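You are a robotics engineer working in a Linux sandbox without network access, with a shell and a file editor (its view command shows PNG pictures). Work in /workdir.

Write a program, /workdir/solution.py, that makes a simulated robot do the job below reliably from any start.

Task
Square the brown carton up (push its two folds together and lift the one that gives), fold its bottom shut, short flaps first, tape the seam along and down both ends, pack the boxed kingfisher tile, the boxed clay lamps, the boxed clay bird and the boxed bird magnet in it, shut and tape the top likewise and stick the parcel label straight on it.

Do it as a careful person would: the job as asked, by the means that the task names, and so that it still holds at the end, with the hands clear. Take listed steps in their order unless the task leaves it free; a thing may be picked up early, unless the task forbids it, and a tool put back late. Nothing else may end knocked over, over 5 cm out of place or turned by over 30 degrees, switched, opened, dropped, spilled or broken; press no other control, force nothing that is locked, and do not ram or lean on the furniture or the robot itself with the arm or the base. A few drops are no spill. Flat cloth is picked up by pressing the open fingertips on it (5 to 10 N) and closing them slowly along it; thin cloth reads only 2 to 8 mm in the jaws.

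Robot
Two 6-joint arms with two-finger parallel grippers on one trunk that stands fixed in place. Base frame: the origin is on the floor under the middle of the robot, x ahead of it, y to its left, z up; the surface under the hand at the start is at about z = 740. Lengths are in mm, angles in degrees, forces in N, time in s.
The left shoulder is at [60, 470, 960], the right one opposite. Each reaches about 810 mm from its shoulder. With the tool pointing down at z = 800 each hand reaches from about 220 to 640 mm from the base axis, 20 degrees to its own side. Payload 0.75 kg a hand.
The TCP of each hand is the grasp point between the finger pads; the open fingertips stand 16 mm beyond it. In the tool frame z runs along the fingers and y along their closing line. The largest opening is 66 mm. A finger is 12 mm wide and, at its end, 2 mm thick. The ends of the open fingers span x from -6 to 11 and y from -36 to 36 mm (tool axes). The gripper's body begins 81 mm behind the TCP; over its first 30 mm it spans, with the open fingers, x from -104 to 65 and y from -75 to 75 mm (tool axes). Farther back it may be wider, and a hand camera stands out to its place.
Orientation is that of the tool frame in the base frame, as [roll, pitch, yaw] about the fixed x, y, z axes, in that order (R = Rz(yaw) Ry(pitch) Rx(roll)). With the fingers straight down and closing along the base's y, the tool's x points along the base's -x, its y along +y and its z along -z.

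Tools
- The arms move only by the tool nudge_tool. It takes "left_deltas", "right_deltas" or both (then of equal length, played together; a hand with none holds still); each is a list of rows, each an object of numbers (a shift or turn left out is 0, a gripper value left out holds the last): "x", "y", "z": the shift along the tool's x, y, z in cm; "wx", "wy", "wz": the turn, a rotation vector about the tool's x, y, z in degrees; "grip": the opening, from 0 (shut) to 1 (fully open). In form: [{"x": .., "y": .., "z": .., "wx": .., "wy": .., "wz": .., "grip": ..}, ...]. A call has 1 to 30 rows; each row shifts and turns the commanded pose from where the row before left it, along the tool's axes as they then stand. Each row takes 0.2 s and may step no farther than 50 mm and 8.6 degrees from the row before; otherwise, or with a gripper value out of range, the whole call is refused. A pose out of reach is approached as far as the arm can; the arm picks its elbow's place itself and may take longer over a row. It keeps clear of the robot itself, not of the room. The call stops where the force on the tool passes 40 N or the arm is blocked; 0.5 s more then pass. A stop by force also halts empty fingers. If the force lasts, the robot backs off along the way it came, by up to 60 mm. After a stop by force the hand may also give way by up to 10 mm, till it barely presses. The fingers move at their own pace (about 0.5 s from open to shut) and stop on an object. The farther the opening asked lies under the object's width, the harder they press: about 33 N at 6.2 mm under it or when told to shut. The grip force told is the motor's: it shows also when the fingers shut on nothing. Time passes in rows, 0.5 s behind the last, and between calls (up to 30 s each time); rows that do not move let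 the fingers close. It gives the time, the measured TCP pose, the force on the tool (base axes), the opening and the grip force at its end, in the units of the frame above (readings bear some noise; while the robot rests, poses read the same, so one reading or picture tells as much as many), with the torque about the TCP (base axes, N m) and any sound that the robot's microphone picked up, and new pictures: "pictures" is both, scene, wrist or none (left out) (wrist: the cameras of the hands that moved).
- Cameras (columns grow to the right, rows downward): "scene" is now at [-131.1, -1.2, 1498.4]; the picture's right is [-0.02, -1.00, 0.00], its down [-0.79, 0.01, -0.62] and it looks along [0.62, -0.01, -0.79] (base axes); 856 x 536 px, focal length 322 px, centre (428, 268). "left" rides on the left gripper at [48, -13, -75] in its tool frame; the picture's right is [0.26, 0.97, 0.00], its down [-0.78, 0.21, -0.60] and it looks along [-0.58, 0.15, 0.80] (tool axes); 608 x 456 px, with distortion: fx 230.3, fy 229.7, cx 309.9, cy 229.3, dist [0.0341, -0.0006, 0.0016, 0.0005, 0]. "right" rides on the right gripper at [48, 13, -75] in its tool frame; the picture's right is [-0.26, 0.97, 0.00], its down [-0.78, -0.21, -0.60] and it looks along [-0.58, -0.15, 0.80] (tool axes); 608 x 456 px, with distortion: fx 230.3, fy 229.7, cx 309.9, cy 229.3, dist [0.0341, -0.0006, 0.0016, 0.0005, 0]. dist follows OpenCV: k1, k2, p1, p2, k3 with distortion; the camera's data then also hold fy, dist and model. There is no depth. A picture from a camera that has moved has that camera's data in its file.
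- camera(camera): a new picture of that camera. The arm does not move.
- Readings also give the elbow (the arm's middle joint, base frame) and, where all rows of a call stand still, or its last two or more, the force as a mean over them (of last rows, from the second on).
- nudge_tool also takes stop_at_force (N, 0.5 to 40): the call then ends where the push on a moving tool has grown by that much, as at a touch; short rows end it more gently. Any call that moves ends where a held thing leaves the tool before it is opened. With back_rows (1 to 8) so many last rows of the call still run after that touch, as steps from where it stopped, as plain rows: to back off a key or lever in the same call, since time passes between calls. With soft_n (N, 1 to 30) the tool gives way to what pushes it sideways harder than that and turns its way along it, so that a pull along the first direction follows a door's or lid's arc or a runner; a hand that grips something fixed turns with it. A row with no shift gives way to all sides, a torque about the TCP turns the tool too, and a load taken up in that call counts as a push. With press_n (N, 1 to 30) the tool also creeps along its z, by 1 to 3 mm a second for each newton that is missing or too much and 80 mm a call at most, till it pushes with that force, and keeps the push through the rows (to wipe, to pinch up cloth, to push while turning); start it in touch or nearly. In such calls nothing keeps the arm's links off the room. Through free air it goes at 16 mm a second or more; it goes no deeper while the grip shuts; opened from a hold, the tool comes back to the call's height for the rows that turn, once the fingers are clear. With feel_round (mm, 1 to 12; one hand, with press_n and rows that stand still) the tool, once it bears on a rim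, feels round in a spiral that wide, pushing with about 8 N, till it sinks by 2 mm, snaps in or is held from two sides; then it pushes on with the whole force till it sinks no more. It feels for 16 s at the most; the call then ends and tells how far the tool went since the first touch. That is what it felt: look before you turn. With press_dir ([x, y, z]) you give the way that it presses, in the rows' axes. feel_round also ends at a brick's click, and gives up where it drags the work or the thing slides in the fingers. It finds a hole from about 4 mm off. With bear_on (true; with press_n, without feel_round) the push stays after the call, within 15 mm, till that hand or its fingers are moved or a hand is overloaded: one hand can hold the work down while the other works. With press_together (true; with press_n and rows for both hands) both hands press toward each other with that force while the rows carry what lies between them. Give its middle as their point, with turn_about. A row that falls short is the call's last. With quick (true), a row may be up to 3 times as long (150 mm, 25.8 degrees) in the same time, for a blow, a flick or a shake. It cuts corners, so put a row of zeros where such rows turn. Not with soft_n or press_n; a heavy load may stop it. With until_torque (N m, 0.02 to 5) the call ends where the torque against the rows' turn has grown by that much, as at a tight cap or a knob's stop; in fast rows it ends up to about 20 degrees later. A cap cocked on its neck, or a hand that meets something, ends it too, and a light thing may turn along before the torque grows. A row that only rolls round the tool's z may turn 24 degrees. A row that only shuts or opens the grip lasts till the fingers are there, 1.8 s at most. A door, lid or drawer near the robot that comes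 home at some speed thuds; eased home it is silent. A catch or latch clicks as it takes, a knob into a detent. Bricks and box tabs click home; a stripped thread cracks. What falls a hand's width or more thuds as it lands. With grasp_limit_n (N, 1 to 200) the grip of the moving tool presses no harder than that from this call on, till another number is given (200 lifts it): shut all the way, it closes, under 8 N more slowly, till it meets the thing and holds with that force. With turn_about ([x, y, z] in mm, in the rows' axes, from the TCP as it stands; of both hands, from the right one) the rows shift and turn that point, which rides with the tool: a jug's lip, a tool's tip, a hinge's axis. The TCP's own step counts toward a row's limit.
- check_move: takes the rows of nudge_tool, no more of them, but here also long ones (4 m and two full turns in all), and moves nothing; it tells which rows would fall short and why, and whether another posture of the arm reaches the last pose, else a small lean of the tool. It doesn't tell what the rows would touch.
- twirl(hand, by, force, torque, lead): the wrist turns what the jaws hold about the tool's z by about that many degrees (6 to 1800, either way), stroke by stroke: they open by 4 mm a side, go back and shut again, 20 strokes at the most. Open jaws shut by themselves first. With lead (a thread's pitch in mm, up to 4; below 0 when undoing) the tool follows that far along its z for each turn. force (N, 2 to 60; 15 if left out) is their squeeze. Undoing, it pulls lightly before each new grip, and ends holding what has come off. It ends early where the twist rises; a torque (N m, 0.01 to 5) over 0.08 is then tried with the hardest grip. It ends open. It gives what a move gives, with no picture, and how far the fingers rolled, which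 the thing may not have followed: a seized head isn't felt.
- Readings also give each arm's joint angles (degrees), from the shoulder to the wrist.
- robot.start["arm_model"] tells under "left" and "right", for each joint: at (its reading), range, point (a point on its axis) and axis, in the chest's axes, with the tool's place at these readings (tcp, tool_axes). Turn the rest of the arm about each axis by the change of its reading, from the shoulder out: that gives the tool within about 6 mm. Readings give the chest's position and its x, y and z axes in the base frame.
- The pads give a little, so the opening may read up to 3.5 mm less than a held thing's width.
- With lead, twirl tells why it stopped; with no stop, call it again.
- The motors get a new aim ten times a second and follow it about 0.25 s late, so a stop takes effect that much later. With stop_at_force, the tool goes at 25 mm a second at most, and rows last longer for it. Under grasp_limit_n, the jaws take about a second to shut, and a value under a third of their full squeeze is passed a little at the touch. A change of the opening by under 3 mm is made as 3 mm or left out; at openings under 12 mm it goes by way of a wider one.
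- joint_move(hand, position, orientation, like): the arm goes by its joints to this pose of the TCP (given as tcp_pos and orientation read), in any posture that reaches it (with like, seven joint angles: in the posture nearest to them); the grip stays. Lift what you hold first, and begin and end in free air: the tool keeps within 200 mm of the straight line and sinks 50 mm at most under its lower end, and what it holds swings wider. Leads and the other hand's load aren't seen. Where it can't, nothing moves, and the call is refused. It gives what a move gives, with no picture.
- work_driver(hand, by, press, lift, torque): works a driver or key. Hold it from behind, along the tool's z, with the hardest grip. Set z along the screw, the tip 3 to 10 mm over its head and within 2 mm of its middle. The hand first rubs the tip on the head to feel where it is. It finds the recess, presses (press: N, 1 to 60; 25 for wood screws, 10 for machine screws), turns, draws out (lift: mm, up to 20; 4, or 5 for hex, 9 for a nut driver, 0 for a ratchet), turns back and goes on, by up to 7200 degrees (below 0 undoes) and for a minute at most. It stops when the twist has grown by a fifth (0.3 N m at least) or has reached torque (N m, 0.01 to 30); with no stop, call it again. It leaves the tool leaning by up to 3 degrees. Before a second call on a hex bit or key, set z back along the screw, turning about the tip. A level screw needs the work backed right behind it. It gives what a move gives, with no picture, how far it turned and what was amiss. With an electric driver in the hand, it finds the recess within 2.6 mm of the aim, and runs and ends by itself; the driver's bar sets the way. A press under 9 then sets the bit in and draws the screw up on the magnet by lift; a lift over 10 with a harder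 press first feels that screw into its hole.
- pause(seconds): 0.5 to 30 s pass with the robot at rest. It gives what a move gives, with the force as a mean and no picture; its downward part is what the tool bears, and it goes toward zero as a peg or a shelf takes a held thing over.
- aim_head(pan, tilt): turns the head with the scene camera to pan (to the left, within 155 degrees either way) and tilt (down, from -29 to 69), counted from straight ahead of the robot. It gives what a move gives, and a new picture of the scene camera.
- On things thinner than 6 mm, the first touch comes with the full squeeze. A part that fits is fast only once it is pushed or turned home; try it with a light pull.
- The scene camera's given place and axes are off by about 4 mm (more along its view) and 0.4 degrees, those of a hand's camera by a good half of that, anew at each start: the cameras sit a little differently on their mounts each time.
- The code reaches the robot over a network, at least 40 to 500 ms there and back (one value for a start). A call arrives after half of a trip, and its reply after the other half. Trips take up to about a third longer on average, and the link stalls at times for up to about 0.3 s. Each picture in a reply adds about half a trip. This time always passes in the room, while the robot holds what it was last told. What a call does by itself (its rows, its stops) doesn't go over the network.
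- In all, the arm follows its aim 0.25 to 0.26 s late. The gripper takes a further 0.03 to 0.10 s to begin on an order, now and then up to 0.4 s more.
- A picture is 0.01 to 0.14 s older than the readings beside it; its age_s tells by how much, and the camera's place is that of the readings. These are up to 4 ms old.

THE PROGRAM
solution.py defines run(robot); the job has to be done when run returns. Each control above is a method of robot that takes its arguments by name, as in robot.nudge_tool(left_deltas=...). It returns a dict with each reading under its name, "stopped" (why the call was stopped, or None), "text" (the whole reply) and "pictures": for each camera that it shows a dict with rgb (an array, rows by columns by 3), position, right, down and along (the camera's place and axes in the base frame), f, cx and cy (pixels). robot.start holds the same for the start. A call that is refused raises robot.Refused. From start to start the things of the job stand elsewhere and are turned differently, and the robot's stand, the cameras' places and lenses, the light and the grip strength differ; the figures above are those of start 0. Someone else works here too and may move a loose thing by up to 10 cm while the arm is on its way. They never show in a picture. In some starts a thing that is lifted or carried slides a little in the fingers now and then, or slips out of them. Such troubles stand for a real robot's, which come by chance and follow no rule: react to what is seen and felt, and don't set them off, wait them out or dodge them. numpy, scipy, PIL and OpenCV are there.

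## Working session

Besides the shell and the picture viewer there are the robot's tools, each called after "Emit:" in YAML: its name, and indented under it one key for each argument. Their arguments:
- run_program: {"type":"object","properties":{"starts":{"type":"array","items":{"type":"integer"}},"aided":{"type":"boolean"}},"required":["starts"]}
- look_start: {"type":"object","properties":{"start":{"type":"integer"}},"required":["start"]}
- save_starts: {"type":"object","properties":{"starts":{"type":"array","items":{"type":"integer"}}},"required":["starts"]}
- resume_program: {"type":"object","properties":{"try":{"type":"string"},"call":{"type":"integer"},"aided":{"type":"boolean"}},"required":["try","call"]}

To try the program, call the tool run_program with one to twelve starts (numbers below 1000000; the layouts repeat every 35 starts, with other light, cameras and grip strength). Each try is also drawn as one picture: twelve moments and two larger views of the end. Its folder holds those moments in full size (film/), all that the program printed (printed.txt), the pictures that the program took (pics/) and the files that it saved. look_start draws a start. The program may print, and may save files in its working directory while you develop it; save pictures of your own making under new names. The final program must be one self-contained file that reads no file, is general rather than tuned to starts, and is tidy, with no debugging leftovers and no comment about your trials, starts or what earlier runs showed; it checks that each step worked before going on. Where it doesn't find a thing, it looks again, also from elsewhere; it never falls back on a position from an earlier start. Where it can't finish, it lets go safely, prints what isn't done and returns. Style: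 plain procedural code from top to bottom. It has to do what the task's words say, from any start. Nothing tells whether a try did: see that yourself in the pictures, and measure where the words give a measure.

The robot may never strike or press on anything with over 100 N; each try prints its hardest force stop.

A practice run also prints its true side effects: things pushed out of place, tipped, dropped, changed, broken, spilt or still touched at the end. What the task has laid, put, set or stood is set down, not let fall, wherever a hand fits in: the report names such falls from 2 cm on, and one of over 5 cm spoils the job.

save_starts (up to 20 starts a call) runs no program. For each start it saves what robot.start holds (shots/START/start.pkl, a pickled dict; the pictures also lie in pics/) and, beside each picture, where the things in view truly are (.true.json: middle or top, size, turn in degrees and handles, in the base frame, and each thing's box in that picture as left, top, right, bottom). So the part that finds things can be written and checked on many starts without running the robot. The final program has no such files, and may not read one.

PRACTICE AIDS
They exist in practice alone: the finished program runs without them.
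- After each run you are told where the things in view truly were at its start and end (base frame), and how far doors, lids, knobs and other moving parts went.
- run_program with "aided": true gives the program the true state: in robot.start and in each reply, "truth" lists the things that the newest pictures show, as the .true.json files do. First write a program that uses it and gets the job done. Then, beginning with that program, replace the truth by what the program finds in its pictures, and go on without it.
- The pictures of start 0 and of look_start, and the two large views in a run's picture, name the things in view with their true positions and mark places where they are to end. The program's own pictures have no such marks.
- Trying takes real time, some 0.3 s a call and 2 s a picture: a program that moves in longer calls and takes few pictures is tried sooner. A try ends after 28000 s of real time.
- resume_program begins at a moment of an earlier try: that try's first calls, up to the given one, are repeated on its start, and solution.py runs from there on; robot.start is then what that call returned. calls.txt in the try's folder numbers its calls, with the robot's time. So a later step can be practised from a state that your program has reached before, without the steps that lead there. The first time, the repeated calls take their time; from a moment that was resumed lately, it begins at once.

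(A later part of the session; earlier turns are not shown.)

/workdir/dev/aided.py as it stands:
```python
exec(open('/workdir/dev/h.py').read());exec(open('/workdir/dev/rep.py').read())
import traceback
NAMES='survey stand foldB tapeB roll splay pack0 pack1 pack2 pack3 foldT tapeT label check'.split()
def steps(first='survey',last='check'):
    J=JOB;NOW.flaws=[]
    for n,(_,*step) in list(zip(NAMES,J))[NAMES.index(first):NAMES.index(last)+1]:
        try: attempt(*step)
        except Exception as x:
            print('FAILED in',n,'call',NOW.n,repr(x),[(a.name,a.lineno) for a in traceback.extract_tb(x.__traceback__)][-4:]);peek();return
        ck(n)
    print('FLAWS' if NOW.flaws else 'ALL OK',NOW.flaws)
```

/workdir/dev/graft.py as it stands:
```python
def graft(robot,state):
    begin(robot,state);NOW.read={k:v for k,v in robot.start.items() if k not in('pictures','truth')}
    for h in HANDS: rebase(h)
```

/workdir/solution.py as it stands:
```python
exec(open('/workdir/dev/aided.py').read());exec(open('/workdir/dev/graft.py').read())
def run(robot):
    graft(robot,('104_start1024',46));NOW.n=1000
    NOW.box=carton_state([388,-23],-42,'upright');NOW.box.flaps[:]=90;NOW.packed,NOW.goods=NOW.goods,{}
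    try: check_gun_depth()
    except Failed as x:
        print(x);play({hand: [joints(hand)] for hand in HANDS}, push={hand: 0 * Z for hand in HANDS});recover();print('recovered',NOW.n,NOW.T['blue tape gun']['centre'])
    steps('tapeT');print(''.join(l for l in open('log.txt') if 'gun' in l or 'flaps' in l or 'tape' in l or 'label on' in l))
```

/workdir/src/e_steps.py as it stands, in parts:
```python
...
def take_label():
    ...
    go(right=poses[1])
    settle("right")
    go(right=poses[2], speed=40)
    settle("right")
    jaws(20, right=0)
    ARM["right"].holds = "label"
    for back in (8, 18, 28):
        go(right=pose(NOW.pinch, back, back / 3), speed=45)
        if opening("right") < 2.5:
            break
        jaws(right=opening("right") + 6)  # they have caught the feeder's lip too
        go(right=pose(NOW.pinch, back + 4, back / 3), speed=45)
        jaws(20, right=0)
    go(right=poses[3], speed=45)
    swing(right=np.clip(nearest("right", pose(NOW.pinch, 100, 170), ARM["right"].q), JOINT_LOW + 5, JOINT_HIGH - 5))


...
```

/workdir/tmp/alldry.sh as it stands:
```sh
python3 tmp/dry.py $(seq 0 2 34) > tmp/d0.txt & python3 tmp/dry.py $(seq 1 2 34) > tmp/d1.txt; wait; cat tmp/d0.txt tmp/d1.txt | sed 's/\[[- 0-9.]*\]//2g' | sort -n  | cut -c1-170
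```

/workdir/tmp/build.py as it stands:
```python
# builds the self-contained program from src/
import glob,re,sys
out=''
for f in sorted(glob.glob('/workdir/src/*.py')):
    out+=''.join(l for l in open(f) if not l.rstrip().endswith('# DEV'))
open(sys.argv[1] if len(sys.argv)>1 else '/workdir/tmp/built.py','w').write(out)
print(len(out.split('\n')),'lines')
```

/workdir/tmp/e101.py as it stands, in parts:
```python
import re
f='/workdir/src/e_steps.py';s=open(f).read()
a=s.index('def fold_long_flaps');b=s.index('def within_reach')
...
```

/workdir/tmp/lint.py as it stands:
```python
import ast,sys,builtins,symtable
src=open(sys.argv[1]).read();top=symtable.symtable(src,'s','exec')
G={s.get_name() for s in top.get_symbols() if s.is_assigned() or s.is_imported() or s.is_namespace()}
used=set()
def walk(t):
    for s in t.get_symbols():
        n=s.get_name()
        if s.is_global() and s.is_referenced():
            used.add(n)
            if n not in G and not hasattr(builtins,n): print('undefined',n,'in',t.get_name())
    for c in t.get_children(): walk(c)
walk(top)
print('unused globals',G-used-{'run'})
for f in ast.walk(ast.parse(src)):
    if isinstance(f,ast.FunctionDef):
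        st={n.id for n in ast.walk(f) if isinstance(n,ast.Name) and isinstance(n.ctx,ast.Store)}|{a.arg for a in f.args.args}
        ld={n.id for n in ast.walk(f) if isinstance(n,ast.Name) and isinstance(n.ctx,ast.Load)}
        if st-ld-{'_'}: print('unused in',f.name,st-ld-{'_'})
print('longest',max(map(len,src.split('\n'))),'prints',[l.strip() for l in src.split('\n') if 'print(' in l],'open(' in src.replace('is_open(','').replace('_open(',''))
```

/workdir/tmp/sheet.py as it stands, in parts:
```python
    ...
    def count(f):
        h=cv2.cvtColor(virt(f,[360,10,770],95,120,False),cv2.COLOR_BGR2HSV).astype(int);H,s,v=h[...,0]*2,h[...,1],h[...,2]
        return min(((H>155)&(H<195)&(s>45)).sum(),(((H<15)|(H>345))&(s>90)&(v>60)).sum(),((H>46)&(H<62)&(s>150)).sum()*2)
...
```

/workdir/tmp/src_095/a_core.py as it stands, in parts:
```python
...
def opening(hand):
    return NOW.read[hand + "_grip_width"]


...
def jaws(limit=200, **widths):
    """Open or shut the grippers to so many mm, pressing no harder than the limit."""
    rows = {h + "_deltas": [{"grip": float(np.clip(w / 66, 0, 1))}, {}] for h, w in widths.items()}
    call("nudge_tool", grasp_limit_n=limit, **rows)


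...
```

```bash
cd /workdir && sed -i 's/if opening("right") < 2.5:\n            break/XX/' src/e_steps.py && python - <<'E'
p='/workdir/src/e_steps.py';s=open(p).read()
a='''        if opening("right") < 2.5:
            break
        jaws(right=opening("right") + 6)'''
assert s.count(a)==1
s=s.replace(a,a.replace('2.5','5.5'));open(p,'w').write(s)
E
grep -n "def fold_long_flaps" -B2 -A62 src/e_steps.py; grep -n "def fold_flaps" -A40 src/e_steps.py; grep -n "def check_gun_depth" -B22 -A25 src/*.py
```

```text
286-
287-
288:def fold_long_flaps(farthest, seconds):
289-    """Fold both long flaps in, each from where it stands, and hold them; they spring back by about 45 degrees."""
290-    def route(hand, option):
291-        (top, e, m), angle = lid(), NOW.box.flaps[2 + HANDS.index(hand)]
292-        side, out = e * MIRROR[hand], -m * MIRROR[hand]
293-        beside = 28 - FLAP * sin(angle)
294-        places = [(beside, 105), (beside, FLAP * cos(angle) - np.interp(angle, [-10, 10], [16, 10]))]
295-        for a in np.r_[np.linspace(angle + 8, farthest, 7), farthest - np.array([24, 44, 64])]:
296-            r = np.interp(a, [0, 16, 60], [67, 66, 48])
297-            places.append((10 - FLAP * sin(a), FLAP * cos(a) - 16) if a < -10 else (5 * cos(a) - r * sin(a), r * cos(a) + 5 * sin(a)))
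298-        places.append((max(0, places[-1][0]), 105))
299-        return [at(top - e * 20 - side * 3 + out * (WIDE + x) + Z * (z - 1.75), leaning(rot_z(option[0]) @ side, option[1])) for x, z in places]
300-
301-    routes = begin_both([(0, 43), (10, 43), (-10, 43), (0, 50), (20, 45), (-20, 45)], route, 15)
302-    both(routes, 1, speed=120)
303-    both(routes, 2, -4, speed=60)
304-    call("pause", seconds=seconds)
305-    both(routes, -4, 99, speed=80)
306-    NOW.box.flaps[2:], NOW.box.shear = farthest - 46, 90
307-    find_long_flaps()
308-
309-
310-def within_reach(step, *arguments):
311-    """Do a step where the carton stands or, if the hands can't, at the work place."""
312-    try:
313-        step(*arguments)
314-    except OutOfReach:
315-        shift_carton(work_place(), -90, 0.5)
316-        step(*arguments)
317-
318-
319-def fold_flaps():
320-    """Short flaps first, again if they rise too far for the long ones to pass; then the long ones."""
321-    for farthest, seconds in ((152, 12), (156, 20), (160, 28)):
322-        if min(NOW.box.flaps[:2]) < 82 and max(NOW.box.flaps[2:]) < 25:
323-            within_reach(fold_short_flaps, farthest, seconds)
324-    if min(NOW.box.flaps[:2]) < 75:
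325-        raise Failed("the short flaps would not stay folded")
326-    for seconds in (10, 20, 28):
327-        if min(NOW.box.flaps[2:]) < -25:  # raising splayed flaps shifts the carton, so it gets a stroke of its own
328-            within_reach(fold_long_flaps, 45, 1)
329-        if -25 <= min(NOW.box.flaps[2:]) < 40:
330-            within_reach(fold_long_flaps, 94, seconds)
331-    if min(NOW.box.flaps[2:]) < 35:
332-        raise Failed("the long flaps would not stay folded")
333-
334-
335-def splay_flaps():
336-    """Bend the four top flaps outward, out of the gripper's way."""
337-    def route(hand, sway):
338-        (top, e, m), poses = lid(), []
339-        side = e * MIRROR[hand]
340-        out, half, farthest = (side, LONG, 80) if short else (-m * MIRROR[hand], WIDE, 105)
341-        for a in np.r_[-18, np.linspace(0, farthest, 7)]:
342-            tilt = np.interp(a, [0, farthest], [5, 15] if short else [28, 15])
343-            rotation = leaning(rot_z(sway) @ side, tilt, 90 * MIRROR[hand] * short - sway)
344-            poses.append(at(top - e * 30 * (not short) + out * (half + 55 * sin(a) - 5 * cos(a)) + Z * (55 * cos(a) + 3 * sin(a) - 1.75 - 4 * short), rotation))
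345-        return [(poses[0][0] + Z * 55, poses[0][1])] + poses + [(poses[-1][0] + Z * 105 + side * 20, poses[-1][1])]
346-
347-    for short, pair in ((True, [0, 1]), (False, [2, 3])) * 2:
348-        if max(NOW.box.flaps[pair]) > -25:
349-            routes = begin_both((0, 20, -20, 40, -40), route, 10)
350-            both(routes, 1, speed=100)
319:def fold_flaps():
320-    """Short flaps first, again if they rise too far for the long ones to pass; then the long ones."""
321-    for farthest, seconds in ((152, 12), (156, 20), (160, 28)):
322-        if min(NOW.box.flaps[:2]) < 82 and max(NOW.box.flaps[2:]) < 25:
323-            within_reach(fold_short_flaps, farthest, seconds)
324-    if min(NOW.box.flaps[:2]) < 75:
325-        raise Failed("the short flaps would not stay folded")
326-    for seconds in (10, 20, 28):
327-        if min(NOW.box.flaps[2:]) < -25:  # raising splayed flaps shifts the carton, so it gets a stroke of its own
328-            within_reach(fold_long_flaps, 45, 1)
329-        if -25 <= min(NOW.box.flaps[2:]) < 40:
330-            within_reach(fold_long_flaps, 94, seconds)
331-    if min(NOW.box.flaps[2:]) < 35:
332-        raise Failed("the long flaps would not stay folded")
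333-
334-
335-def splay_flaps():
336-    """Bend the four top flaps outward, out of the gripper's way."""
337-    def route(hand, sway):
338-        (top, e, m), poses = lid(), []
339-        side = e * MIRROR[hand]
340-        out, half, farthest = (side, LONG, 80) if short else (-m * MIRROR[hand], WIDE, 105)
341-        for a in np.r_[-18, np.linspace(0, farthest, 7)]:
342-            tilt = np.interp(a, [0, farthest], [5, 15] if short else [28, 15])
343-            rotation = leaning(rot_z(sway) @ side, tilt, 90 * MIRROR[hand] * short - sway)
344-            poses.append(at(top - e * 30 * (not short) + out * (half + 55 * sin(a) - 5 * cos(a)) + Z * (55 * cos(a) + 3 * sin(a) - 1.75 - 4 * short), rotation))
345-        return [(poses[0][0] + Z * 55, poses[0][1])] + poses + [(poses[-1][0] + Z * 105 + side * 20, poses[-1][1])]
346-
347-    for short, pair in ((True, [0, 1]), (False, [2, 3])) * 2:
348-        if max(NOW.box.flaps[pair]) > -25:
349-            routes = begin_both((0, 20, -20, 40, -40), route, 10)
350-            both(routes, 1, speed=100)
351-            both(routes, 2, -1, speed=70)
352-            call("pause", seconds=2)
353-            both(routes, -1, speed=90)
354-            NOW.box.flaps[pair] = -35 if short else -42
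355-            find_flaps(*pair)
356-
357-
358-# ---------------------------------------------------------------- moving the carton
359-
src/e_steps.py-489-    carry_clasped(stations, options, vars(carton_state(goal[:2] + [7.75 * first, 0], -90, stance)), 8.5)
src/e_steps.py-490-    find_carton()
src/e_steps.py-491-
src/e_steps.py-492-
src/e_steps.py-493-# ---------------------------------------------------------------- the tape gun
src/e_steps.py-494-
src/e_steps.py-495-def grip_gun(axes, middle):
src/e_steps.py-496-    """Note how the gun lies in the right hand."""
src/e_steps.py-497-    NOW.held = SimpleNamespace(axes=axes, middle=middle)
src/e_steps.py-498-    ARM["right"].load_at, ARM["right"].push_at = middle + axes @ GUN_WEIGHT_AT, middle + axes @ GUN_ROLLER
src/e_steps.py-499-
src/e_steps.py-500-
src/e_steps.py-501-def gun_pitch():
src/e_steps.py-502-    """The angle by which the gun's head has sunk from the tool's x toward its z."""
src/e_steps.py-503-    return azimuth(NOW.held.axes[[0, 2], 0])
src/e_steps.py-504-
src/e_steps.py-505-
src/e_steps.py-506-def gun_depth():
src/e_steps.py-507-    """How far the fingertips reach beyond the middle of the gun's handle."""
src/e_steps.py-508-    return (NOW.held.middle - TIP) @ NOW.held.axes[:, 2]
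src/e_steps.py-509-
src/e_steps.py-510-
src/e_steps.py:511:def check_gun_depth():
src/e_steps.py-512-    find_held_gun()
src/e_steps.py-513-    if gun_depth() < 8:
src/e_steps.py-514-        raise Failed("the gun is held by the fingertips only")
src/e_steps.py-515-
src/e_steps.py-516-
src/e_steps.py-517-def pivot_gun_to(pitch):
src/e_steps.py-518-    """Note that the gun has turned between the pads."""
src/e_steps.py-519-    change = rot_y(gun_pitch() - pitch)
src/e_steps.py-520-    grip_gun(change @ NOW.held.axes, change @ NOW.held.middle)
src/e_steps.py-521-
src/e_steps.py-522-
src/e_steps.py-523-def gun_at(point, axes, own):
src/e_steps.py-524-    return at(point, axes @ NOW.held.axes.T, NOW.held.middle + NOW.held.axes @ own)
src/e_steps.py-525-
src/e_steps.py-526-
src/e_steps.py-527-def gun_over_board(up):
src/e_steps.py-528-    return gun_at(NOW.gun.middle + Z * up - X * min(up, 50) * 0.2, rot_z(NOW.gun.az), np.zeros(3))
src/e_steps.py-529-
src/e_steps.py-530-
src/e_steps.py-531-def gun_way_round():
src/e_steps.py-532-    """Poses that lead the gun from over its place to where it hangs beside the carton."""
src/e_steps.py-533-    level = rot_y(-49) @ np.diag([1, -1, -1.0])
src/e_steps.py-534-    return [(np.array(place, float), rot_z(az) @ rot_y(dip) @ level.T)
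src/e_steps.py-535-            for place, az, dip in ((np.r_[NOW.gun.middle[:2] - [38, 17], 1000], -10, 40), ([400, -250, 1060], -80, 50), ([440, -230, 1090], -148, 75))]
src/e_steps.py-536-
```

```bash
cd /workdir && python tmp/build.py solution.py && python tmp/lint.py solution.py; wc -l solution.py; (time LEANS=1 TURN=1 timeout 560 sh tmp/alldry.sh) 2>&1 | cut -c1-200 | tail -45
```

```text
2349 lines
unused globals {'pack'}
longest 165 prints ['print("The", hand, "hand could not be cleared:", reason)', 'print("Stopped:", reason)', 'print("Not done:", ", ".join(NOW.flaws + undone))'] False
2348 solution.py
0 [466.  71.] G11.1 ['-66 -68 -70', '78 78 71', '-66 -68 -70', '78 78 71', '-54 -60 -66', '71 65 57', '-54 -60 -66', '71 65 57'] label:r=5
1 [426. 110.] G11.1 ['l3,0', '-66 -68 -70', '78 78 71', '-66 -68 -70', '78 78 71', '-54 -60 -66', '71 65 57', '-54 -60 -66', '71 65 57'] 
2 [426. 198.] G11.7 ['l5,0', 'r5,1', '-50 -54 -56', '64 62 61', '-50 -54 -56', '64 62 61', '-46 -46 -46', '57 57 55', '-46 -46 -46', '57 57 55'] label:r=5
3 [482.  99.] G11.3 ['r7,1', '-66 -68 -70', '78 78 71', '-66 -68 -70', '78 78 71', '-54 -60 -66', '71 65 57', '-54 -60 -66', '71 65 57'] label:r=5
4 [415.  11.] G11.1 ['l8,0', 'r3,0', '-66 -68 -70', '78 78 71', '-66 -68 -70', '78 78 71', '-54 -62 -68', '71 65 57', '-54 -62 -68', '71 65 57'] pack2:l=6 label:r=6
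5 [481.  15.] G11.1 ['crowded', '-66 -68 -70', '78 78 71', '-66 -68 -70', '78 78 71', '-54 -60 -66', '71 65 57', '-54 -60 -66', '71 65 57'] 
6 [427.  -9.] G11.1 ['crowded', '-66 -68 -70', '78 78 71', '-66 -68 -70', '78 78 71', '-54 -62 -70', '71 65 57', '-54 -62 -70', '71 65 57'] 
7 [479.  98.] G11.1 ['-66 -68 -70', '78 78 71', '-66 -68 -70', '78 78 71', '-54 -60 -66', '71 65 57', '-54 -60 -66', '71 65 57'] pack1:l=7 label:r=5
8 [451.   2.] G11.1 ['r5,0', '-66 -68 -70', '78 78 71', '-66 -68 -70', '78 78 71', '-54 -62 -70', '71 65 57', '-54 -62 -70', '71 65 57'] 
9 [420. 110.] G11.1 ['l4,0', '-66 -68 -70', '78 78 71', '-66 -68 -70', '78 78 71', '-54 -60 -66', '71 65 57', '-54 -60 -66', '71 65 57'] 
10 [418. 206.] G11.7 ['l6,0', 'r5,0', 'crowded', '-48 -50 -54', '62 60 59', '-48 -50 -54', '62 60 59', '-46 -46 -46', '55 55 53', '-46 -46 -46', '55 55 53'] label:r=5
12 [484.  70.] G11.1 ['-66 -68 -70', '78 78 71', '-66 -68 -70', '78 78 71', 'tileclear -3', '-54 -60 -66', '71 65 57', '-54 -60 -66', '71 65 57'] label:r=5
13 [487.  54.] G11.1 ['r1,8', 'crowded', '-66 -68 -70', '78 78 71', '-66 -68 -70', '78 78 71', '-54 -60 -66', '71 65 57', '-54 -60 -66', '71 65 57'] label:r=5
14 [476. 155.] G11.7 ['r6,6', '-64 -68 -70', '76 74 71', '-64 -68 -70', '76 74 71', '-52 -56 -58', '67 65 57', '-52 -56 -58', '67 65 57'] 
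15 [410.  95.] G11.1 ['l8,0', 'r4,0', '-66 -68 -70', '78 78 71', '-66 -68 -70', '78 78 71', '-54 -60 -66', '71 65 57', '-54 -60 -66', '71 65 57'] 
16 [472.  39.] G11.1 ['r0,18', '-66 -68 -70', '78 78 71', '-66 -68 -70', '78 78 71', '-54 -60 -66', '71 65 57', '-54 -60 -66', '71 65 57'] label:r=5
17 [426.  57.] G11.1 ['l2,0', 'crowded', '-66 -68 -70', '78 78 71', '-66 -68 -70', '78 78 71', '-54 -60 -66', '71 65 57', '-54 -60 -66', '71 65 57'] 
18 [454. 181.] G11.4 ['-66 -68 -70', '78 78 71', '-66 -68 -70', '78 78 71', '-54 -60 -66', '71 65 57', '-54 -60 -66', '71 65 57'] 
19 [405.   3.] G11.1 ['-66 -68 -70', '78 78 71', '-66 -68 -70', '78 78 71', '-54 -62 -64', '71 65 57', '-54 -62 -64', '71 65 57'] pack1:l=7 pack2:l=6
20 [435.  39.] G11.1 ['r4,0', '-66 -68 -70', '78 78 71', '-66 -68 -70', '78 78 71', '-54 -60 -66', '71 65 57', '-54 -60 -66', '71 65 57'] 
21 [484.  43.] G11.1 ['r0,15', 'crowded', '-66 -68 -70', '78 78 71', '-66 -68 -70', '78 78 71', '-54 -60 -66', '71 65 57', '-54 -60 -66', '71 65 57'] label:r=5
22 [470.  60.] G11.1 ['r0,9', '-66 -68 -70', '78 78 71', '-66 -68 -70', '78 78 71', '-54 -60 -66', '71 65 57', '-54 -60 -66', '71 65 57'] label:r=5
23 [474.  65.] G11.1 ['-66 -68 -70', '78 78 71', '-66 -68 -70', '78 78 71', '-54 -60 -66', '71 65 57', '-54 -60 -66', '71 65 57'] label:r=5
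24 [399. 105.] G11.3 ['l8,0', 'r0,10', 'crowded', '-66 -68 -70', '78 78 71', '-66 -68 -70', '78 78 71', '-54 -60 -62', '71 65 57', '-54 -60 -62', '71 65 57'] label:r=5
25 [416. 166.] G11.5 ['l5,0', '-66 -68 -70', '78 78 71', '-66 -68 -70', '78 78 71', '-54 -60 -66', '71 65 57', '-54 -60 -66', '71 65 57'] 
26 [468. 175.] G11.7 ['r14,0', '-66 -68 -70', '76 76 71', '-66 -68 -70', '76 76 71', '-54 -58 -60', '69 65 57', '-54 -58 -60', '69 65 57'] roll:r=5
27 [431. 168.] G11.6 ['-66 -68 -70', '78 78 71', '-66 -68 -70', '78 78 71', '-54 -60 -66', '71 65 57', '-54 -60 -66', '71 65 57'] label:r=5
28 [448.  -1.] G11.1 ['r0,9', '-66 -68 -70', '78 78 71', '-66 -68 -70', '78 78 71', '-54 -62 -68', '71 65 57', '-54 -62 -68', '71 65 57'] 
29 [470.  53.] G11.1 ['crowded', '-66 -68 -70', '78 78 71', '-66 -68 -70', '78 78 71', '-54 -60 -66', '71 65 57', '-54 -60 -66', '71 65 57'] label:r=5
30 [466. 204.] G11.7 ['-48 -50 -52', '62 60 59', '-48 -50 -52', '62 60 59', '-46 -46 -46', '55 55 53', '-46 -46 -46', '55 55 53'] stand:r=6
31 [483.  56.] G11.1 ['r5,0', 'crowded', '-66 -68 -70', '78 78 71', '-66 -68 -70', '78 78 71', '-54 -60 -66', '71 65 57', '-54 -60 -66', '71 65 57'] label:r=5
32 [454.  88.] G11.1 ['-66 -68 -70', '78 78 71', '-66 -68 -70', '78 78 71', '-54 -60 -66', '71 65 57', '-54 -60 -66', '71 65 57'] 
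33 [463.  39.] G11.1 ['r1,15', '-66 -68 -70', '78 78 71', '-66 -68 -70', '78 78 71', '-54 -60 -66', '71 65 57', '-54 -60 -66', '71 65 57'] label:r=5
34 [449. 169.] G11.4 ['-66 -68 -70', '78 78 71', '-66 -68 -70', '78 78 71', '-54 -60 -66', '71 65 57', '-54 -60 -66', '71 65 57'] label:r=5

real	1m52.457s
user	3m15.202s
sys	0m10.839s
```

```bash
cd /workdir && cp solution.py tmp/solution_106.py && rm -rf tmp/src_106 && cp -r src tmp/src_106
```

```text
(no output)
```

Emit:
run_program:
  starts: [1082,1065,1059,1035,1036,1037,1038,1039,1040,1041,1042,1043]

```text
start 1082: the program ran to its end; ended at 1128 s after 669 calls; force stops 0; side effects: none; picture: runs/106_start1082/film.png
truly, at the start (base frame, mm): brown carton middle [454.0, 88.0, 742.0], turned -97.0 degrees; boxed kingfisher tile middle [595.0, 258.0, 765.0], turned -110.0 degrees; brown carton inside top [410.0, 94.0, 818.0], turned -97.0 degrees; boxed clay lamps middle [595.0, 420.0, 767.0], turned -29.0 degrees; boxed clay bird middle [480.0, 435.0, 770.0], turned -140.0 degrees; boxed bird magnet middle [345.0, 452.0, 763.0], turned -25.0 degrees; parcel label middle [486.0, -397.0, 827.0], turned -86.0 degrees; brown carton back bottom flap middle [348.0, -50.0, 751.0], turned to 0.0 degrees (shut 90.0, open 0.0); brown carton back wall middle [436.0, -60.0, 751.0], turned to 178.0 degrees (shut 90.0, open 0.0); brown carton front bottom flap middle [366.0, 99.0, 742.0], turned to 0.0 degrees (shut 90.0, open 0.0); brown carton left bottom flap middle [373.0, 129.0, 748.0], turned to 0.0 degrees (shut 90.0, open 0.0); brown carton back top flap middle [524.0, -71.0, 751.0], turned to 0.0 degrees (shut 90.0, open 0.0); brown carton left wall middle [458.0, 118.0, 748.0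], turned to 2.0 degrees (shut 90.0, open 0.0); brown carton front top flap middle [542.0, 78.0, 742.0], turned to 0.0 degrees (shut 90.0, open 0.0); brown carton left top flap middle [542.0, 108.0, 748.0], turned to 0.0 degrees (shut 90.0, open 0.0); blue tape gun middle [472.0, -265.0, 781.0], turned 4.0 degrees
truly, at the end (base frame, mm): brown carton middle [429.0, 17.0, 792.0], turned -91.0 degrees; parcel label middle [322.0, 3.0, 846.0], turned 0.0 degrees; brown carton right top flap middle [350.0, -52.0, 839.0], turned to 90.0 degrees (shut 90.0, open 0.0); brown carton left top flap middle [355.0, 85.0, 839.0], turned to 90.0 degrees (shut 90.0, open 0.0); brown carton right wall middle [350.0, -91.0, 792.0], turned to 88.2 degrees (shut 90.0, open 0.0); brown carton left wall middle [355.0, 123.0, 792.0], turned to 88.2 degrees (shut 90.0, open 0.0); blue tape gun middle [481.0, -261.0, 781.0], turned 3.0 degrees; label feeder middle [512.0, -395.0, 789.0], turned -86.0 degrees; packing ware board middle [477.0, -331.0, 746.0], turned -86.0 degrees; order ware board middle [476.0, 389.0, 746.0], turned -98.0 degrees; brown carton back top flap middle [314.0, 15.0, 843.0], turned to 90.3 degrees (shut 90.0, open 0.0); brown carton front top flap middle [391.0, 18.0, 843.0], turned to 90.3 degrees (shut 90.0, open 0.0); brown carton back wall middle [276.0, 16.0, 792.0], turned to 91.8 degrees (shut 90.0, open 0.0)
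truly, parts that move: brown carton back bottom flap turns from 90 (shut) to 0 (open) degrees: 0 at the start, -2.9 to 90.3 on the way, 90.1 at the end; brown carton back wall turns from 90 (shut) to 0 (open) degrees: 178 at the start, 45 to 178 on the way, 91.8 at the end; brown carton front bottom flap turns from 90 (shut) to 0 (open) degrees: 0 at the start, 0 to 90.3 on the way, 90 at the end; brown carton left bottom flap turns from 90 (shut) to 0 (open) degrees: 0 at the start, -1.6 to 145.5 on the way, 89.7 at the end; brown carton back top flap turns from 90 (shut) to 0 (open) degrees: 0 at the start, -106.7 to 90.3 on the way, 90.3 at the end; brown carton left wall turns from 90 (shut) to 0 (open) degrees: 2 at the start, 2 to 135 on the way, 88.2 at the end; brown carton front top flap turns from 90 (shut) to 0 (open) degrees: 0 at the start, -101 to 90.3 on the way, 90.3 at the end; brown carton left top flap turns from 90 (shut) to 0 (open) degrees: 0 at the start, -78.5 to 145.1 on the way, 90 at the end

start 1065: the program ran to its end; ended at 1102 s after 693 calls; force stops 0; side effects: none; picture: runs/106_start1065/film.png
truly, at the start (base frame, mm): brown carton middle [410.0, 95.0, 742.0], turned -84.0 degrees; boxed kingfisher tile middle [350.0, 340.0, 765.0], turned -18.0 degrees; brown carton inside top [366.0, 90.0, 818.0], turned -84.0 degrees; boxed clay lamps middle [563.0, 279.0, 767.0], turned 0.0 degrees; boxed clay bird middle [362.0, 497.0, 770.0], turned -12.0 degrees; boxed bird magnet middle [543.0, 462.0, 763.0], turned 106.0 degrees; parcel label middle [424.0, -384.0, 827.0], turned -88.0 degrees; brown carton back bottom flap middle [338.0, -64.0, 751.0], turned to 0.0 degrees (shut 90.0, open 0.0);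 brown carton back wall middle [426.0, -54.0, 751.0], turned to 178.0 degrees (shut 90.0, open 0.0); order ware board middle [444.0, 371.0, 746.0], turned -88.0 degrees; brown carton front bottom flap middle [322.0, 85.0, 742.0], turned to 0.0 degrees (shut 90.0, open 0.0); brown carton left bottom flap middle [322.0, 116.0, 748.0], turned to 0.0 degrees (shut 90.0, open 0.0); brown carton back top flap middle [515.0, -44.0, 751.0], turned to 0.0 degrees (shut 90.0, open 0.0); brown carton left wall middle [406.0, 125.0, 748.0], turned to 2.0 degrees (shut 90.0, open 0.0); blue tape gun middle [413.0, -252.0, 781.0], turned 2.0 degrees; brown carton front top flap middle [498.0, 105.0, 742.0], turned to 0.0 degrees (shut 90.0, open 0.0)
truly, at the end (base frame, mm): brown carton middle [428.0, 26.0, 792.0], turned -90.0 degrees; parcel label middle [322.0, 20.0, 845.0], turned 1.0 degrees; blue tape gun middle [413.0, -255.0, 781.0], turned 3.0 degrees; brown carton right top flap middle [350.0, -45.0, 839.0], turned to 90.0 degrees (shut 90.0, open 0.0); label feeder middle [450.0, -383.0, 789.0], turned -88.0 degrees; brown carton left top flap middle [352.0, 92.0, 839.0], turned to 90.0 degrees (shut 90.0, open 0.0); brown carton right wall middle [351.0, -83.0, 792.0], turned to 88.3 degrees (shut 90.0, open 0.0); packing ware board middle [417.0, -318.0, 746.0], turned -88.0 degrees; brown carton left wall middle [351.0, 130.0, 792.0], turned to 88.3 degrees (shut 90.0, open 0.0); order ware board middle [444.0, 371.0, 746.0], turned -88.0 degrees; brown carton back top flap middle [313.0, 21.0, 843.0], turned to 90.3 degrees (shut 90.0, open 0.0); brown carton front top flap middle [390.0, 26.0, 843.0], turned to 90.3 degrees (shut 90.0, open 0.0); brown carton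 back wall middle [274.0, 21.0, 792.0], turned to 91.7 degrees (shut 90.0, open 0.0)
truly, parts that move: brown carton back bottom flap turns from 90 (shut) to 0 (open) degrees: 0 at the start, -4.1 to 90.3 on the way, 90 at the end; brown carton back wall turns from 90 (shut) to 0 (open) degrees: 178 at the start, 45 to 178 on the way, 91.7 at the end; brown carton front bottom flap turns from 90 (shut) to 0 (open) degrees: 0 at the start, 0 to 90.3 on the way, 90 at the end; brown carton left bottom flap turns from 90 (shut) to 0 (open) degrees: 0 at the start, -1.8 to 146.1 on the way, 89.7 at the end; brown carton back top flap turns from 90 (shut) to 0 (open) degrees: 0 at the start, -106 to 90.3 on the way, 90.3 at the end; brown carton left wall turns from 90 (shut) to 0 (open) degrees: 2 at the start, 2 to 135 on the way, 88.3 at the end; brown carton front top flap turns from 90 (shut) to 0 (open) degrees: 0 at the start, -98.4 to 90.3 on the way, 90.3 at the end; brown carton left top flap turns from 90 (shut) to 0 (open) degrees: 0 at the start, -77.3 to 145.2 on the way, 90 at the end

start 1059: the program ran to its end; ended at 2029 s after 1117 calls; force stops 0; side effects: none; picture: runs/106_start1059/film.png
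truly, at the start (base frame, mm): brown carton middle [420.0, 110.0, 742.0], turned -90.0 degrees; boxed kingfisher tile middle [267.0, 318.0, 765.0], turned 59.0 degrees; brown carton inside top [375.0, 110.0, 818.0], turned -90.0 degrees; boxed clay lamps middle [367.0, 330.0, 767.0], turned 96.0 degrees; boxed clay bird middle [391.0, 446.0, 770.0], turned -4.0 degrees; boxed bird magnet middle [548.0, 424.0, 763.0], turned 48.0 degrees; parcel label middle [400.0, -380.0, 827.0], turned -105.0 degrees; brown carton back bottom flap middle [331.0, -40.0, 751.0], turned to 0.0 degrees (shut 90.0, open 0.0); brown carton back wall middle [420.0, -40.0, 751.0], turned to 178.0 degrees (shut 90.0, open 0.0); brown carton front bottom flap middle [331.0, 110.0, 742.0], turned to 0.0 degrees (shut 90.0, open 0.0); brown carton left bottom flap middle [335.0, 140.0, 748.0], turned to 0.0 degrees (shut 90.0, open 0.0); brown carton left wall middle [420.0, 140.0, 748.0], turned to 2.0 degrees (shut 90.0, open 0.0); brown carton back top flap middle [509.0, -40.0, 751.0], turned to 0.0 degrees (shut 90.0, open 0.0); brown carton front top flap middle [509.0, 110.0, 742.0], turned to 0.0 degrees (shut 90.0, open 0.0); brown carton left top flap middle [505.0, 140.0, 748.0], turned to 0.0 degrees (shut 90.0, open 0.0); order ware board middle [409.0, 374.0, 746.0], turned -89.0 degrees
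truly, at the end (base frame, mm): brown carton middle [438.0, 21.0, 792.0], turned -91.0 degrees; parcel label middle [328.0, 27.0, 845.0], turned -1.0 degrees; label feeder middle [425.0, -386.0, 789.0], turned -105.0 degrees; blue tape gun middle [437.0, -249.0, 781.0], turned -8.0 degrees; brown carton right top flap middle [360.0, -47.0, 839.0], turned to 89.9 degrees (shut 90.0, open 0.0); brown carton left top flap middle [362.0, 90.0, 839.0], turned to 89.9 degrees (shut 90.0, open 0.0); order ware board middle [409.0, 374.0, 746.0], turned -89.0 degrees; brown carton right wall middle [360.0, -85.0, 792.0], turned to 89.9 degrees (shut 90.0, open 0.0); brown carton left wall middle [362.0, 128.0, 792.0], turned to 89.9 degrees (shut 90.0, open 0.0); packing ware board middle [411.0, -315.0, 746.0], turned -105.0 degrees; brown carton back top flap middle [322.0, 22.0, 843.0], turned to 90.2 degrees (shut 90.0, open 0.0); brown carton front top flap middle [400.0, 21.0, 843.0], turned to 90.2 degrees (shut 90.0, open 0.0); brown carton back wall middle [284.0, 22.0, 792.0], turned to 90.1 degrees (shut 90.0, open 0.0)
truly, parts that move: brown carton back bottom flap turns from 90 (shut) to 0 (open) degrees: 0 at the start, -1.4 to 90.3 on the way, 90 at the end; brown carton back wall turns from 90 (shut) to 0 (open) degrees: 178 at the start, 45 to 178 on the way, 90.1 at the end; brown carton front bottom flap turns from 90 (shut) to 0 (open) degrees: 0 at the start, 0 to 90.3 on the way, 90 at the end; brown carton left bottom flap turns from 90 (shut) to 0 (open) degrees: 0 at the start, -0.1 to 143.1 on the way, 89.7 at the end; brown carton left wall turns from 90 (shut) to 0 (open) degrees: 2 at the start, 2 to 135 on the way, 89.9 at the end; brown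 carton back top flap turns from 90 (shut) to 0 (open) degrees: 0 at the start, -93.7 to 90.3 on the way, 90.2 at the end; brown carton front top flap turns from 90 (shut) to 0 (open) degrees: 0 at the start, -97.8 to 90.3 on the way, 90.2 at the end; brown carton left top flap turns from 90 (shut) to 0 (open) degrees: 0 at the start, -74.3 to 138.5 on the way, 89.9 at the end

start 1035: the program ran to its end; ended at 1096 s after 689 calls; force stops 0; side effects: none; picture: runs/106_start1035/film.png
truly, at the start (base frame, mm): brown carton middle [435.0, 39.0, 742.0], turned -90.0 degrees; boxed kingfisher tile middle [308.0, 312.0, 765.0], turned -141.0 degrees; brown carton inside top [390.0, 39.0, 818.0], turned -90.0 degrees; boxed clay lamps middle [560.0, 248.0, 767.0], turned 108.0 degrees; boxed clay bird middle [417.0, 471.0, 770.0], turned 171.0 degrees; boxed bird magnet middle [464.0, 335.0, 763.0], turned -168.0 degrees; parcel label middle [438.0, -433.0, 827.0], turned -86.0 degrees; order ware board middle [422.0, 345.0, 746.0], turned -86.0 degrees; brown carton back bottom flap middle [346.0, -111.0, 751.0], turned to 0.0 degrees (shut 90.0, open 0.0); brown carton front bottom flap middle [346.0, 39.0, 742.0], turned to 0.0 degrees (shut 90.0, open 0.0); brown carton back wall middle [434.0, -111.0, 751.0], turned to 178.0 degrees (shut 90.0, open 0.0); brown carton left bottom flap middle [350.0, 69.0, 748.0], turned to 0.0 degrees (shut 90.0, open 0.0); brown carton left wall middle [435.0, 69.0, 748.0], turned to 2.0 degrees (shut 90.0, open 0.0); brown carton back top flap middle [523.0, -111.0, 751.0], turned to 0.0 degrees (shut 90.0, open 0.0); blue tape gun middle [422.0, -301.0, 781.0], turned 4.0 degrees; brown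 carton left top flap middle [520.0, 69.0, 748.0], turned to 0.0 degrees (shut 90.0, open 0.0)
truly, at the end (base frame, mm): brown carton middle [440.0, 15.0, 792.0], turned -91.0 degrees; parcel label middle [330.0, 9.0, 845.0], turned 1.0 degrees; blue tape gun middle [421.0, -302.0, 781.0], turned 4.0 degrees; brown carton right top flap middle [362.0, -53.0, 839.0], turned to 89.9 degrees (shut 90.0, open 0.0); brown carton left top flap middle [365.0, 85.0, 839.0], turned to 89.9 degrees (shut 90.0, open 0.0); order ware board middle [422.0, 345.0, 746.0], turned -86.0 degrees; brown carton left wall middle [365.0, 123.0, 792.0], turned to 89.2 degrees (shut 90.0, open 0.0); brown carton right wall middle [361.0, -91.0, 792.0], turned to 89.2 degrees (shut 90.0, open 0.0); label feeder middle [464.0, -431.0, 789.0], turned -86.0 degrees; packing ware board middle [429.0, -367.0, 746.0], turned -86.0 degrees; brown carton back top flap middle [324.0, 16.0, 843.0], turned to 90.2 degrees (shut 90.0, open 0.0); brown carton front top flap middle [402.0, 16.0, 843.0], turned to 90.3 degrees (shut 90.0, open 0.0); brown carton back wall middle [286.0, 16.0, 792.0], turned to 90.8 degrees (shut 90.0, open 0.0)
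truly, parts that move: brown carton back bottom flap turns from 90 (shut) to 0 (open) degrees: 0 at the start, -1.9 to 90.3 on the way, 90 at the end; brown carton front bottom flap turns from 90 (shut) to 0 (open) degrees: 0 at the start, -1.3 to 90.3 on the way, 90 at the end; brown carton back wall turns from 90 (shut) to 0 (open) degrees: 178 at the start, 45 to 178 on the way, 90.8 at the end; brown carton left bottom flap turns from 90 (shut) to 0 (open) degrees: 0 at the start, -0.3 to 141.9 on the way, 89.8 at the end; brown carton left wall turns from 90 (shut) to 0 (open) degrees: 2 at the start, 2 to 135 on the way, 89.2 at the end; brown carton back top flap turns from 90 (shut) to 0 (open) degrees: 0 at the start, -99.1 to 90.3 on the way, 90.2 at the end; brown carton left top flap turns from 90 (shut) to 0 (open) degrees: 0 at the start, -71.6 to 143.2 on the way, 89.9 at the end; brown carton right bottom flap turns from 90 (shut) to 0 (open) degrees: -0 at the start, -0 to 142.2 on the way, 89.7 at the end

start 1036: the program ran to its end; ended at 1157 s after 678 calls; force stops 0; side effects: none; picture: runs/106_start1036/film.png
truly, at the start (base frame, mm): brown carton middle [484.0, 43.0, 742.0], turned -93.0 degrees; boxed kingfisher tile middle [618.0, 317.0, 765.0], turned -116.0 degrees; brown carton inside top [439.0, 45.0, 818.0], turned -93.0 degrees; boxed clay lamps middle [507.0, 236.0, 767.0], turned -136.0 degrees; boxed clay bird middle [371.0, 388.0, 770.0], turned 18.0 degrees; boxed bird magnet middle [467.0, 391.0, 763.0], turned -22.0 degrees; parcel label middle [467.0, -425.0, 827.0], turned -98.0 degrees; order ware board middle [482.0, 335.0, 746.0], turned -86.0 degrees; brown carton back bottom flap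 middle [388.0, -103.0, 751.0], turned to 0.0 degrees (shut 90.0, open 0.0); brown carton front bottom flap middle [395.0, 47.0, 742.0], turned to 0.0 degrees (shut 90.0, open 0.0); brown carton left bottom flap middle [400.0, 77.0, 748.0], turned to 0.0 degrees (shut 90.0, open 0.0); brown carton back wall middle [476.0, -107.0, 751.0], turned to 178.0 degrees (shut 90.0, open 0.0); brown carton left wall middle [485.0, 73.0, 748.0], turned to 2.0 degrees (shut 90.0, open 0.0); brown carton left top flap middle [570.0, 69.0, 748.0], turned to 0.0 degrees (shut 90.0, open 0.0); brown carton back top flap middle [565.0, -111.0, 751.0], turned to 0.0 degrees (shut 90.0, open 0.0); brown carton front top flap middle [572.0, 39.0, 742.0], turned to 0.0 degrees (shut 90.0, open 0.0)
truly, at the end (base frame, mm): brown carton middle [445.0, 9.0, 792.0], turned -92.0 degrees; parcel label middle [336.0, 3.0, 845.0], turned 2.0 degrees; brown carton right top flap middle [364.0, -59.0, 839.0], turned to 90.0 degrees (shut 90.0, open 0.0); brown carton left top flap middle [371.0, 79.0, 839.0], turned to 90.3 degrees (shut 90.0, open 0.0); brown carton right wall middle [364.0, -97.0, 792.0], turned to 88.4 degrees (shut 90.0, open 0.0); brown carton left wall middle [372.0, 117.0, 792.0], turned to 88.4 degrees (shut 90.0, open 0.0); blue tape gun middle [489.0, -291.0, 781.0], turned -8.0 degrees; order ware board middle [482.0, 339.0, 746.0], turned -87.0 degrees; label feeder middle [492.0, -429.0, 789.0], turned -98.0 degrees; packing ware board middle [471.0, -359.0, 746.0], turned -98.0 degrees; brown carton back top flap middle [329.0, 9.0, 843.0], turned to 90.3 degrees (shut 90.0, open 0.0); brown carton front top flap middle [406.0, 11.0, 843.0], turned to 90.3 degrees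 (shut 90.0, open 0.0); brown carton back wall middle [291.0, 11.0, 792.0], turned to 91.6 degrees (shut 90.0, open 0.0)
truly, parts that move: brown carton back bottom flap turns from 90 (shut) to 0 (open) degrees: 0 at the start, 0 to 90.3 on the way, 90.1 at the end; brown carton front bottom flap turns from 90 (shut) to 0 (open) degrees: 0 at the start, 0 to 90.3 on the way, 90 at the end; brown carton left bottom flap turns from 90 (shut) to 0 (open) degrees: 0 at the start, -1.7 to 147.7 on the way, 89.7 at the end; brown carton back wall turns from 90 (shut) to 0 (open) degrees: 178 at the start, 52.3 to 178 on the way, 91.6 at the end; brown carton left wall turns from 90 (shut) to 0 (open) degrees: 2 at the start, 2 to 127.7 on the way, 88.4 at the end; brown carton left top flap turns from 90 (shut) to 0 (open) degrees: 0 at the start, -78.6 to 149 on the way, 90.3 at the end; brown carton back top flap turns from 90 (shut) to 0 (open) degrees: 0 at the start, -102.4 to 90.4 on the way, 90.3 at the end; brown carton front top flap turns from 90 (shut) to 0 (open) degrees: 0 at the start, -103.2 to 90.3 on the way, 90.3 at the end

start 1037: the program ran to its end; ended at 1186 s after 708 calls; force stops 0; side effects: none; picture: runs/106_start1037/film.png
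truly, at the start (base frame, mm): brown carton middle [470.0, 60.0, 742.0], turned -95.0 degrees; boxed kingfisher tile middle [358.0, 271.0, 765.0], turned 28.0 degrees; brown carton inside top [426.0, 64.0, 818.0], turned -95.0 degrees; boxed clay lamps middle [506.0, 239.0, 767.0], turned -54.0 degrees; boxed clay bird middle [589.0, 359.0, 770.0], turned -71.0 degrees; boxed bird magnet middle [563.0, 452.0, 763.0], turned 21.0 degrees; parcel label middle [496.0, -409.0, 827.0], turned -92.0 degrees; brown carton back bottom flap middle [368.0, -81.0, 751.0], turned to 0.0 degrees (shut 90.0, open 0.0); brown carton back wall middle [456.0, -89.0, 751.0], turned to 178.0 degrees (shut 90.0, open 0.0); brown carton front bottom flap middle [381.0, 68.0, 742.0], turned to 0.0 degrees (shut 90.0, open 0.0); brown carton left bottom flap middle [388.0, 98.0, 748.0], turned to 0.0 degrees (shut 90.0, open 0.0); order ware board middle [478.0, 334.0, 746.0], turned -89.0 degrees; brown carton left wall middle [473.0, 90.0, 748.0], turned to 2.0 degrees (shut 90.0, open 0.0); brown carton back top flap middle [544.0, -97.0, 751.0], turned to 0.0 degrees (shut 90.0, open 0.0); blue tape gun middle [495.0, -276.0, 781.0], turned -2.0 degrees; brown carton front top flap middle [558.0, 52.0, 742.0], turned to 0.0 degrees (shut 90.0, open 0.0)
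truly, at the end (base frame, mm): brown carton middle [434.0, 16.0, 792.0], turned -90.0 degrees; parcel label middle [325.0, 13.0, 845.0], turned -2.0 degrees; brown carton right top flap middle [356.0, -53.0, 839.0], turned to 90.0 degrees (shut 90.0, open 0.0); brown carton left top flap middle [358.0, 84.0, 839.0], turned to 90.0 degrees (shut 90.0, open 0.0); brown carton right wall middle [356.0, -92.0, 792.0], turned to 88.8 degrees (shut 90.0, open 0.0); brown carton left wall middle [358.0, 122.0, 792.0], turned to 88.8 degrees (shut 90.0, open 0.0); blue tape gun middle [486.0, -277.0, 781.0], turned -2.0 degrees; order ware board middle [489.0, 348.0, 746.0], turned -94.0 degrees; brown carton back top flap middle [318.0, 14.0, 843.0], turned to 90.2 degrees (shut 90.0, open 0.0); label feeder middle [522.0, -410.0, 789.0], turned -92.0 degrees; packing ware board middle [494.0, -343.0, 746.0], turned -92.0 degrees; brown carton front top flap middle [396.0, 17.0, 843.0], turned to 90.3 degrees (shut 90.0, open 0.0); brown carton back wall middle [280.0, 14.0, 792.0], turned to 91.2 degrees (shut 90.0, open 0.0)
truly, parts that move: brown carton back bottom flap turns from 90 (shut) to 0 (open) degrees: 0 at the start, -1.1 to 90.3 on the way, 90.1 at the end; brown carton back wall turns from 90 (shut) to 0 (open) degrees: 178 at the start, 45 to 178 on the way, 91.2 at the end; brown carton front bottom flap turns from 90 (shut) to 0 (open) degrees: 0 at the start, 0 to 90.3 on the way, 90.1 at the end; brown carton left bottom flap turns from 90 (shut) to 0 (open) degrees: 0 at the start, 0 to 145.2 on the way, 89.7 at the end; brown carton left wall turns from 90 (shut) to 0 (open) degrees: 2 at the start, 2 to 135 on the way, 88.8 at the end; brown carton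 back top flap turns from 90 (shut) to 0 (open) degrees: 0 at the start, -99.5 to 90.3 on the way, 90.2 at the end; brown carton front top flap turns from 90 (shut) to 0 (open) degrees: 0 at the start, -97.3 to 90.3 on the way, 90.3 at the end; brown carton right wall turns from 90 (shut) to 0 (open) degrees: 2 at the start, 2 to 135 on the way, 88.8 at the end

start 1038: the program ran to its end; ended at 1051 s after 670 calls; force stops 0; side effects: none; picture: runs/106_start1038/film.png
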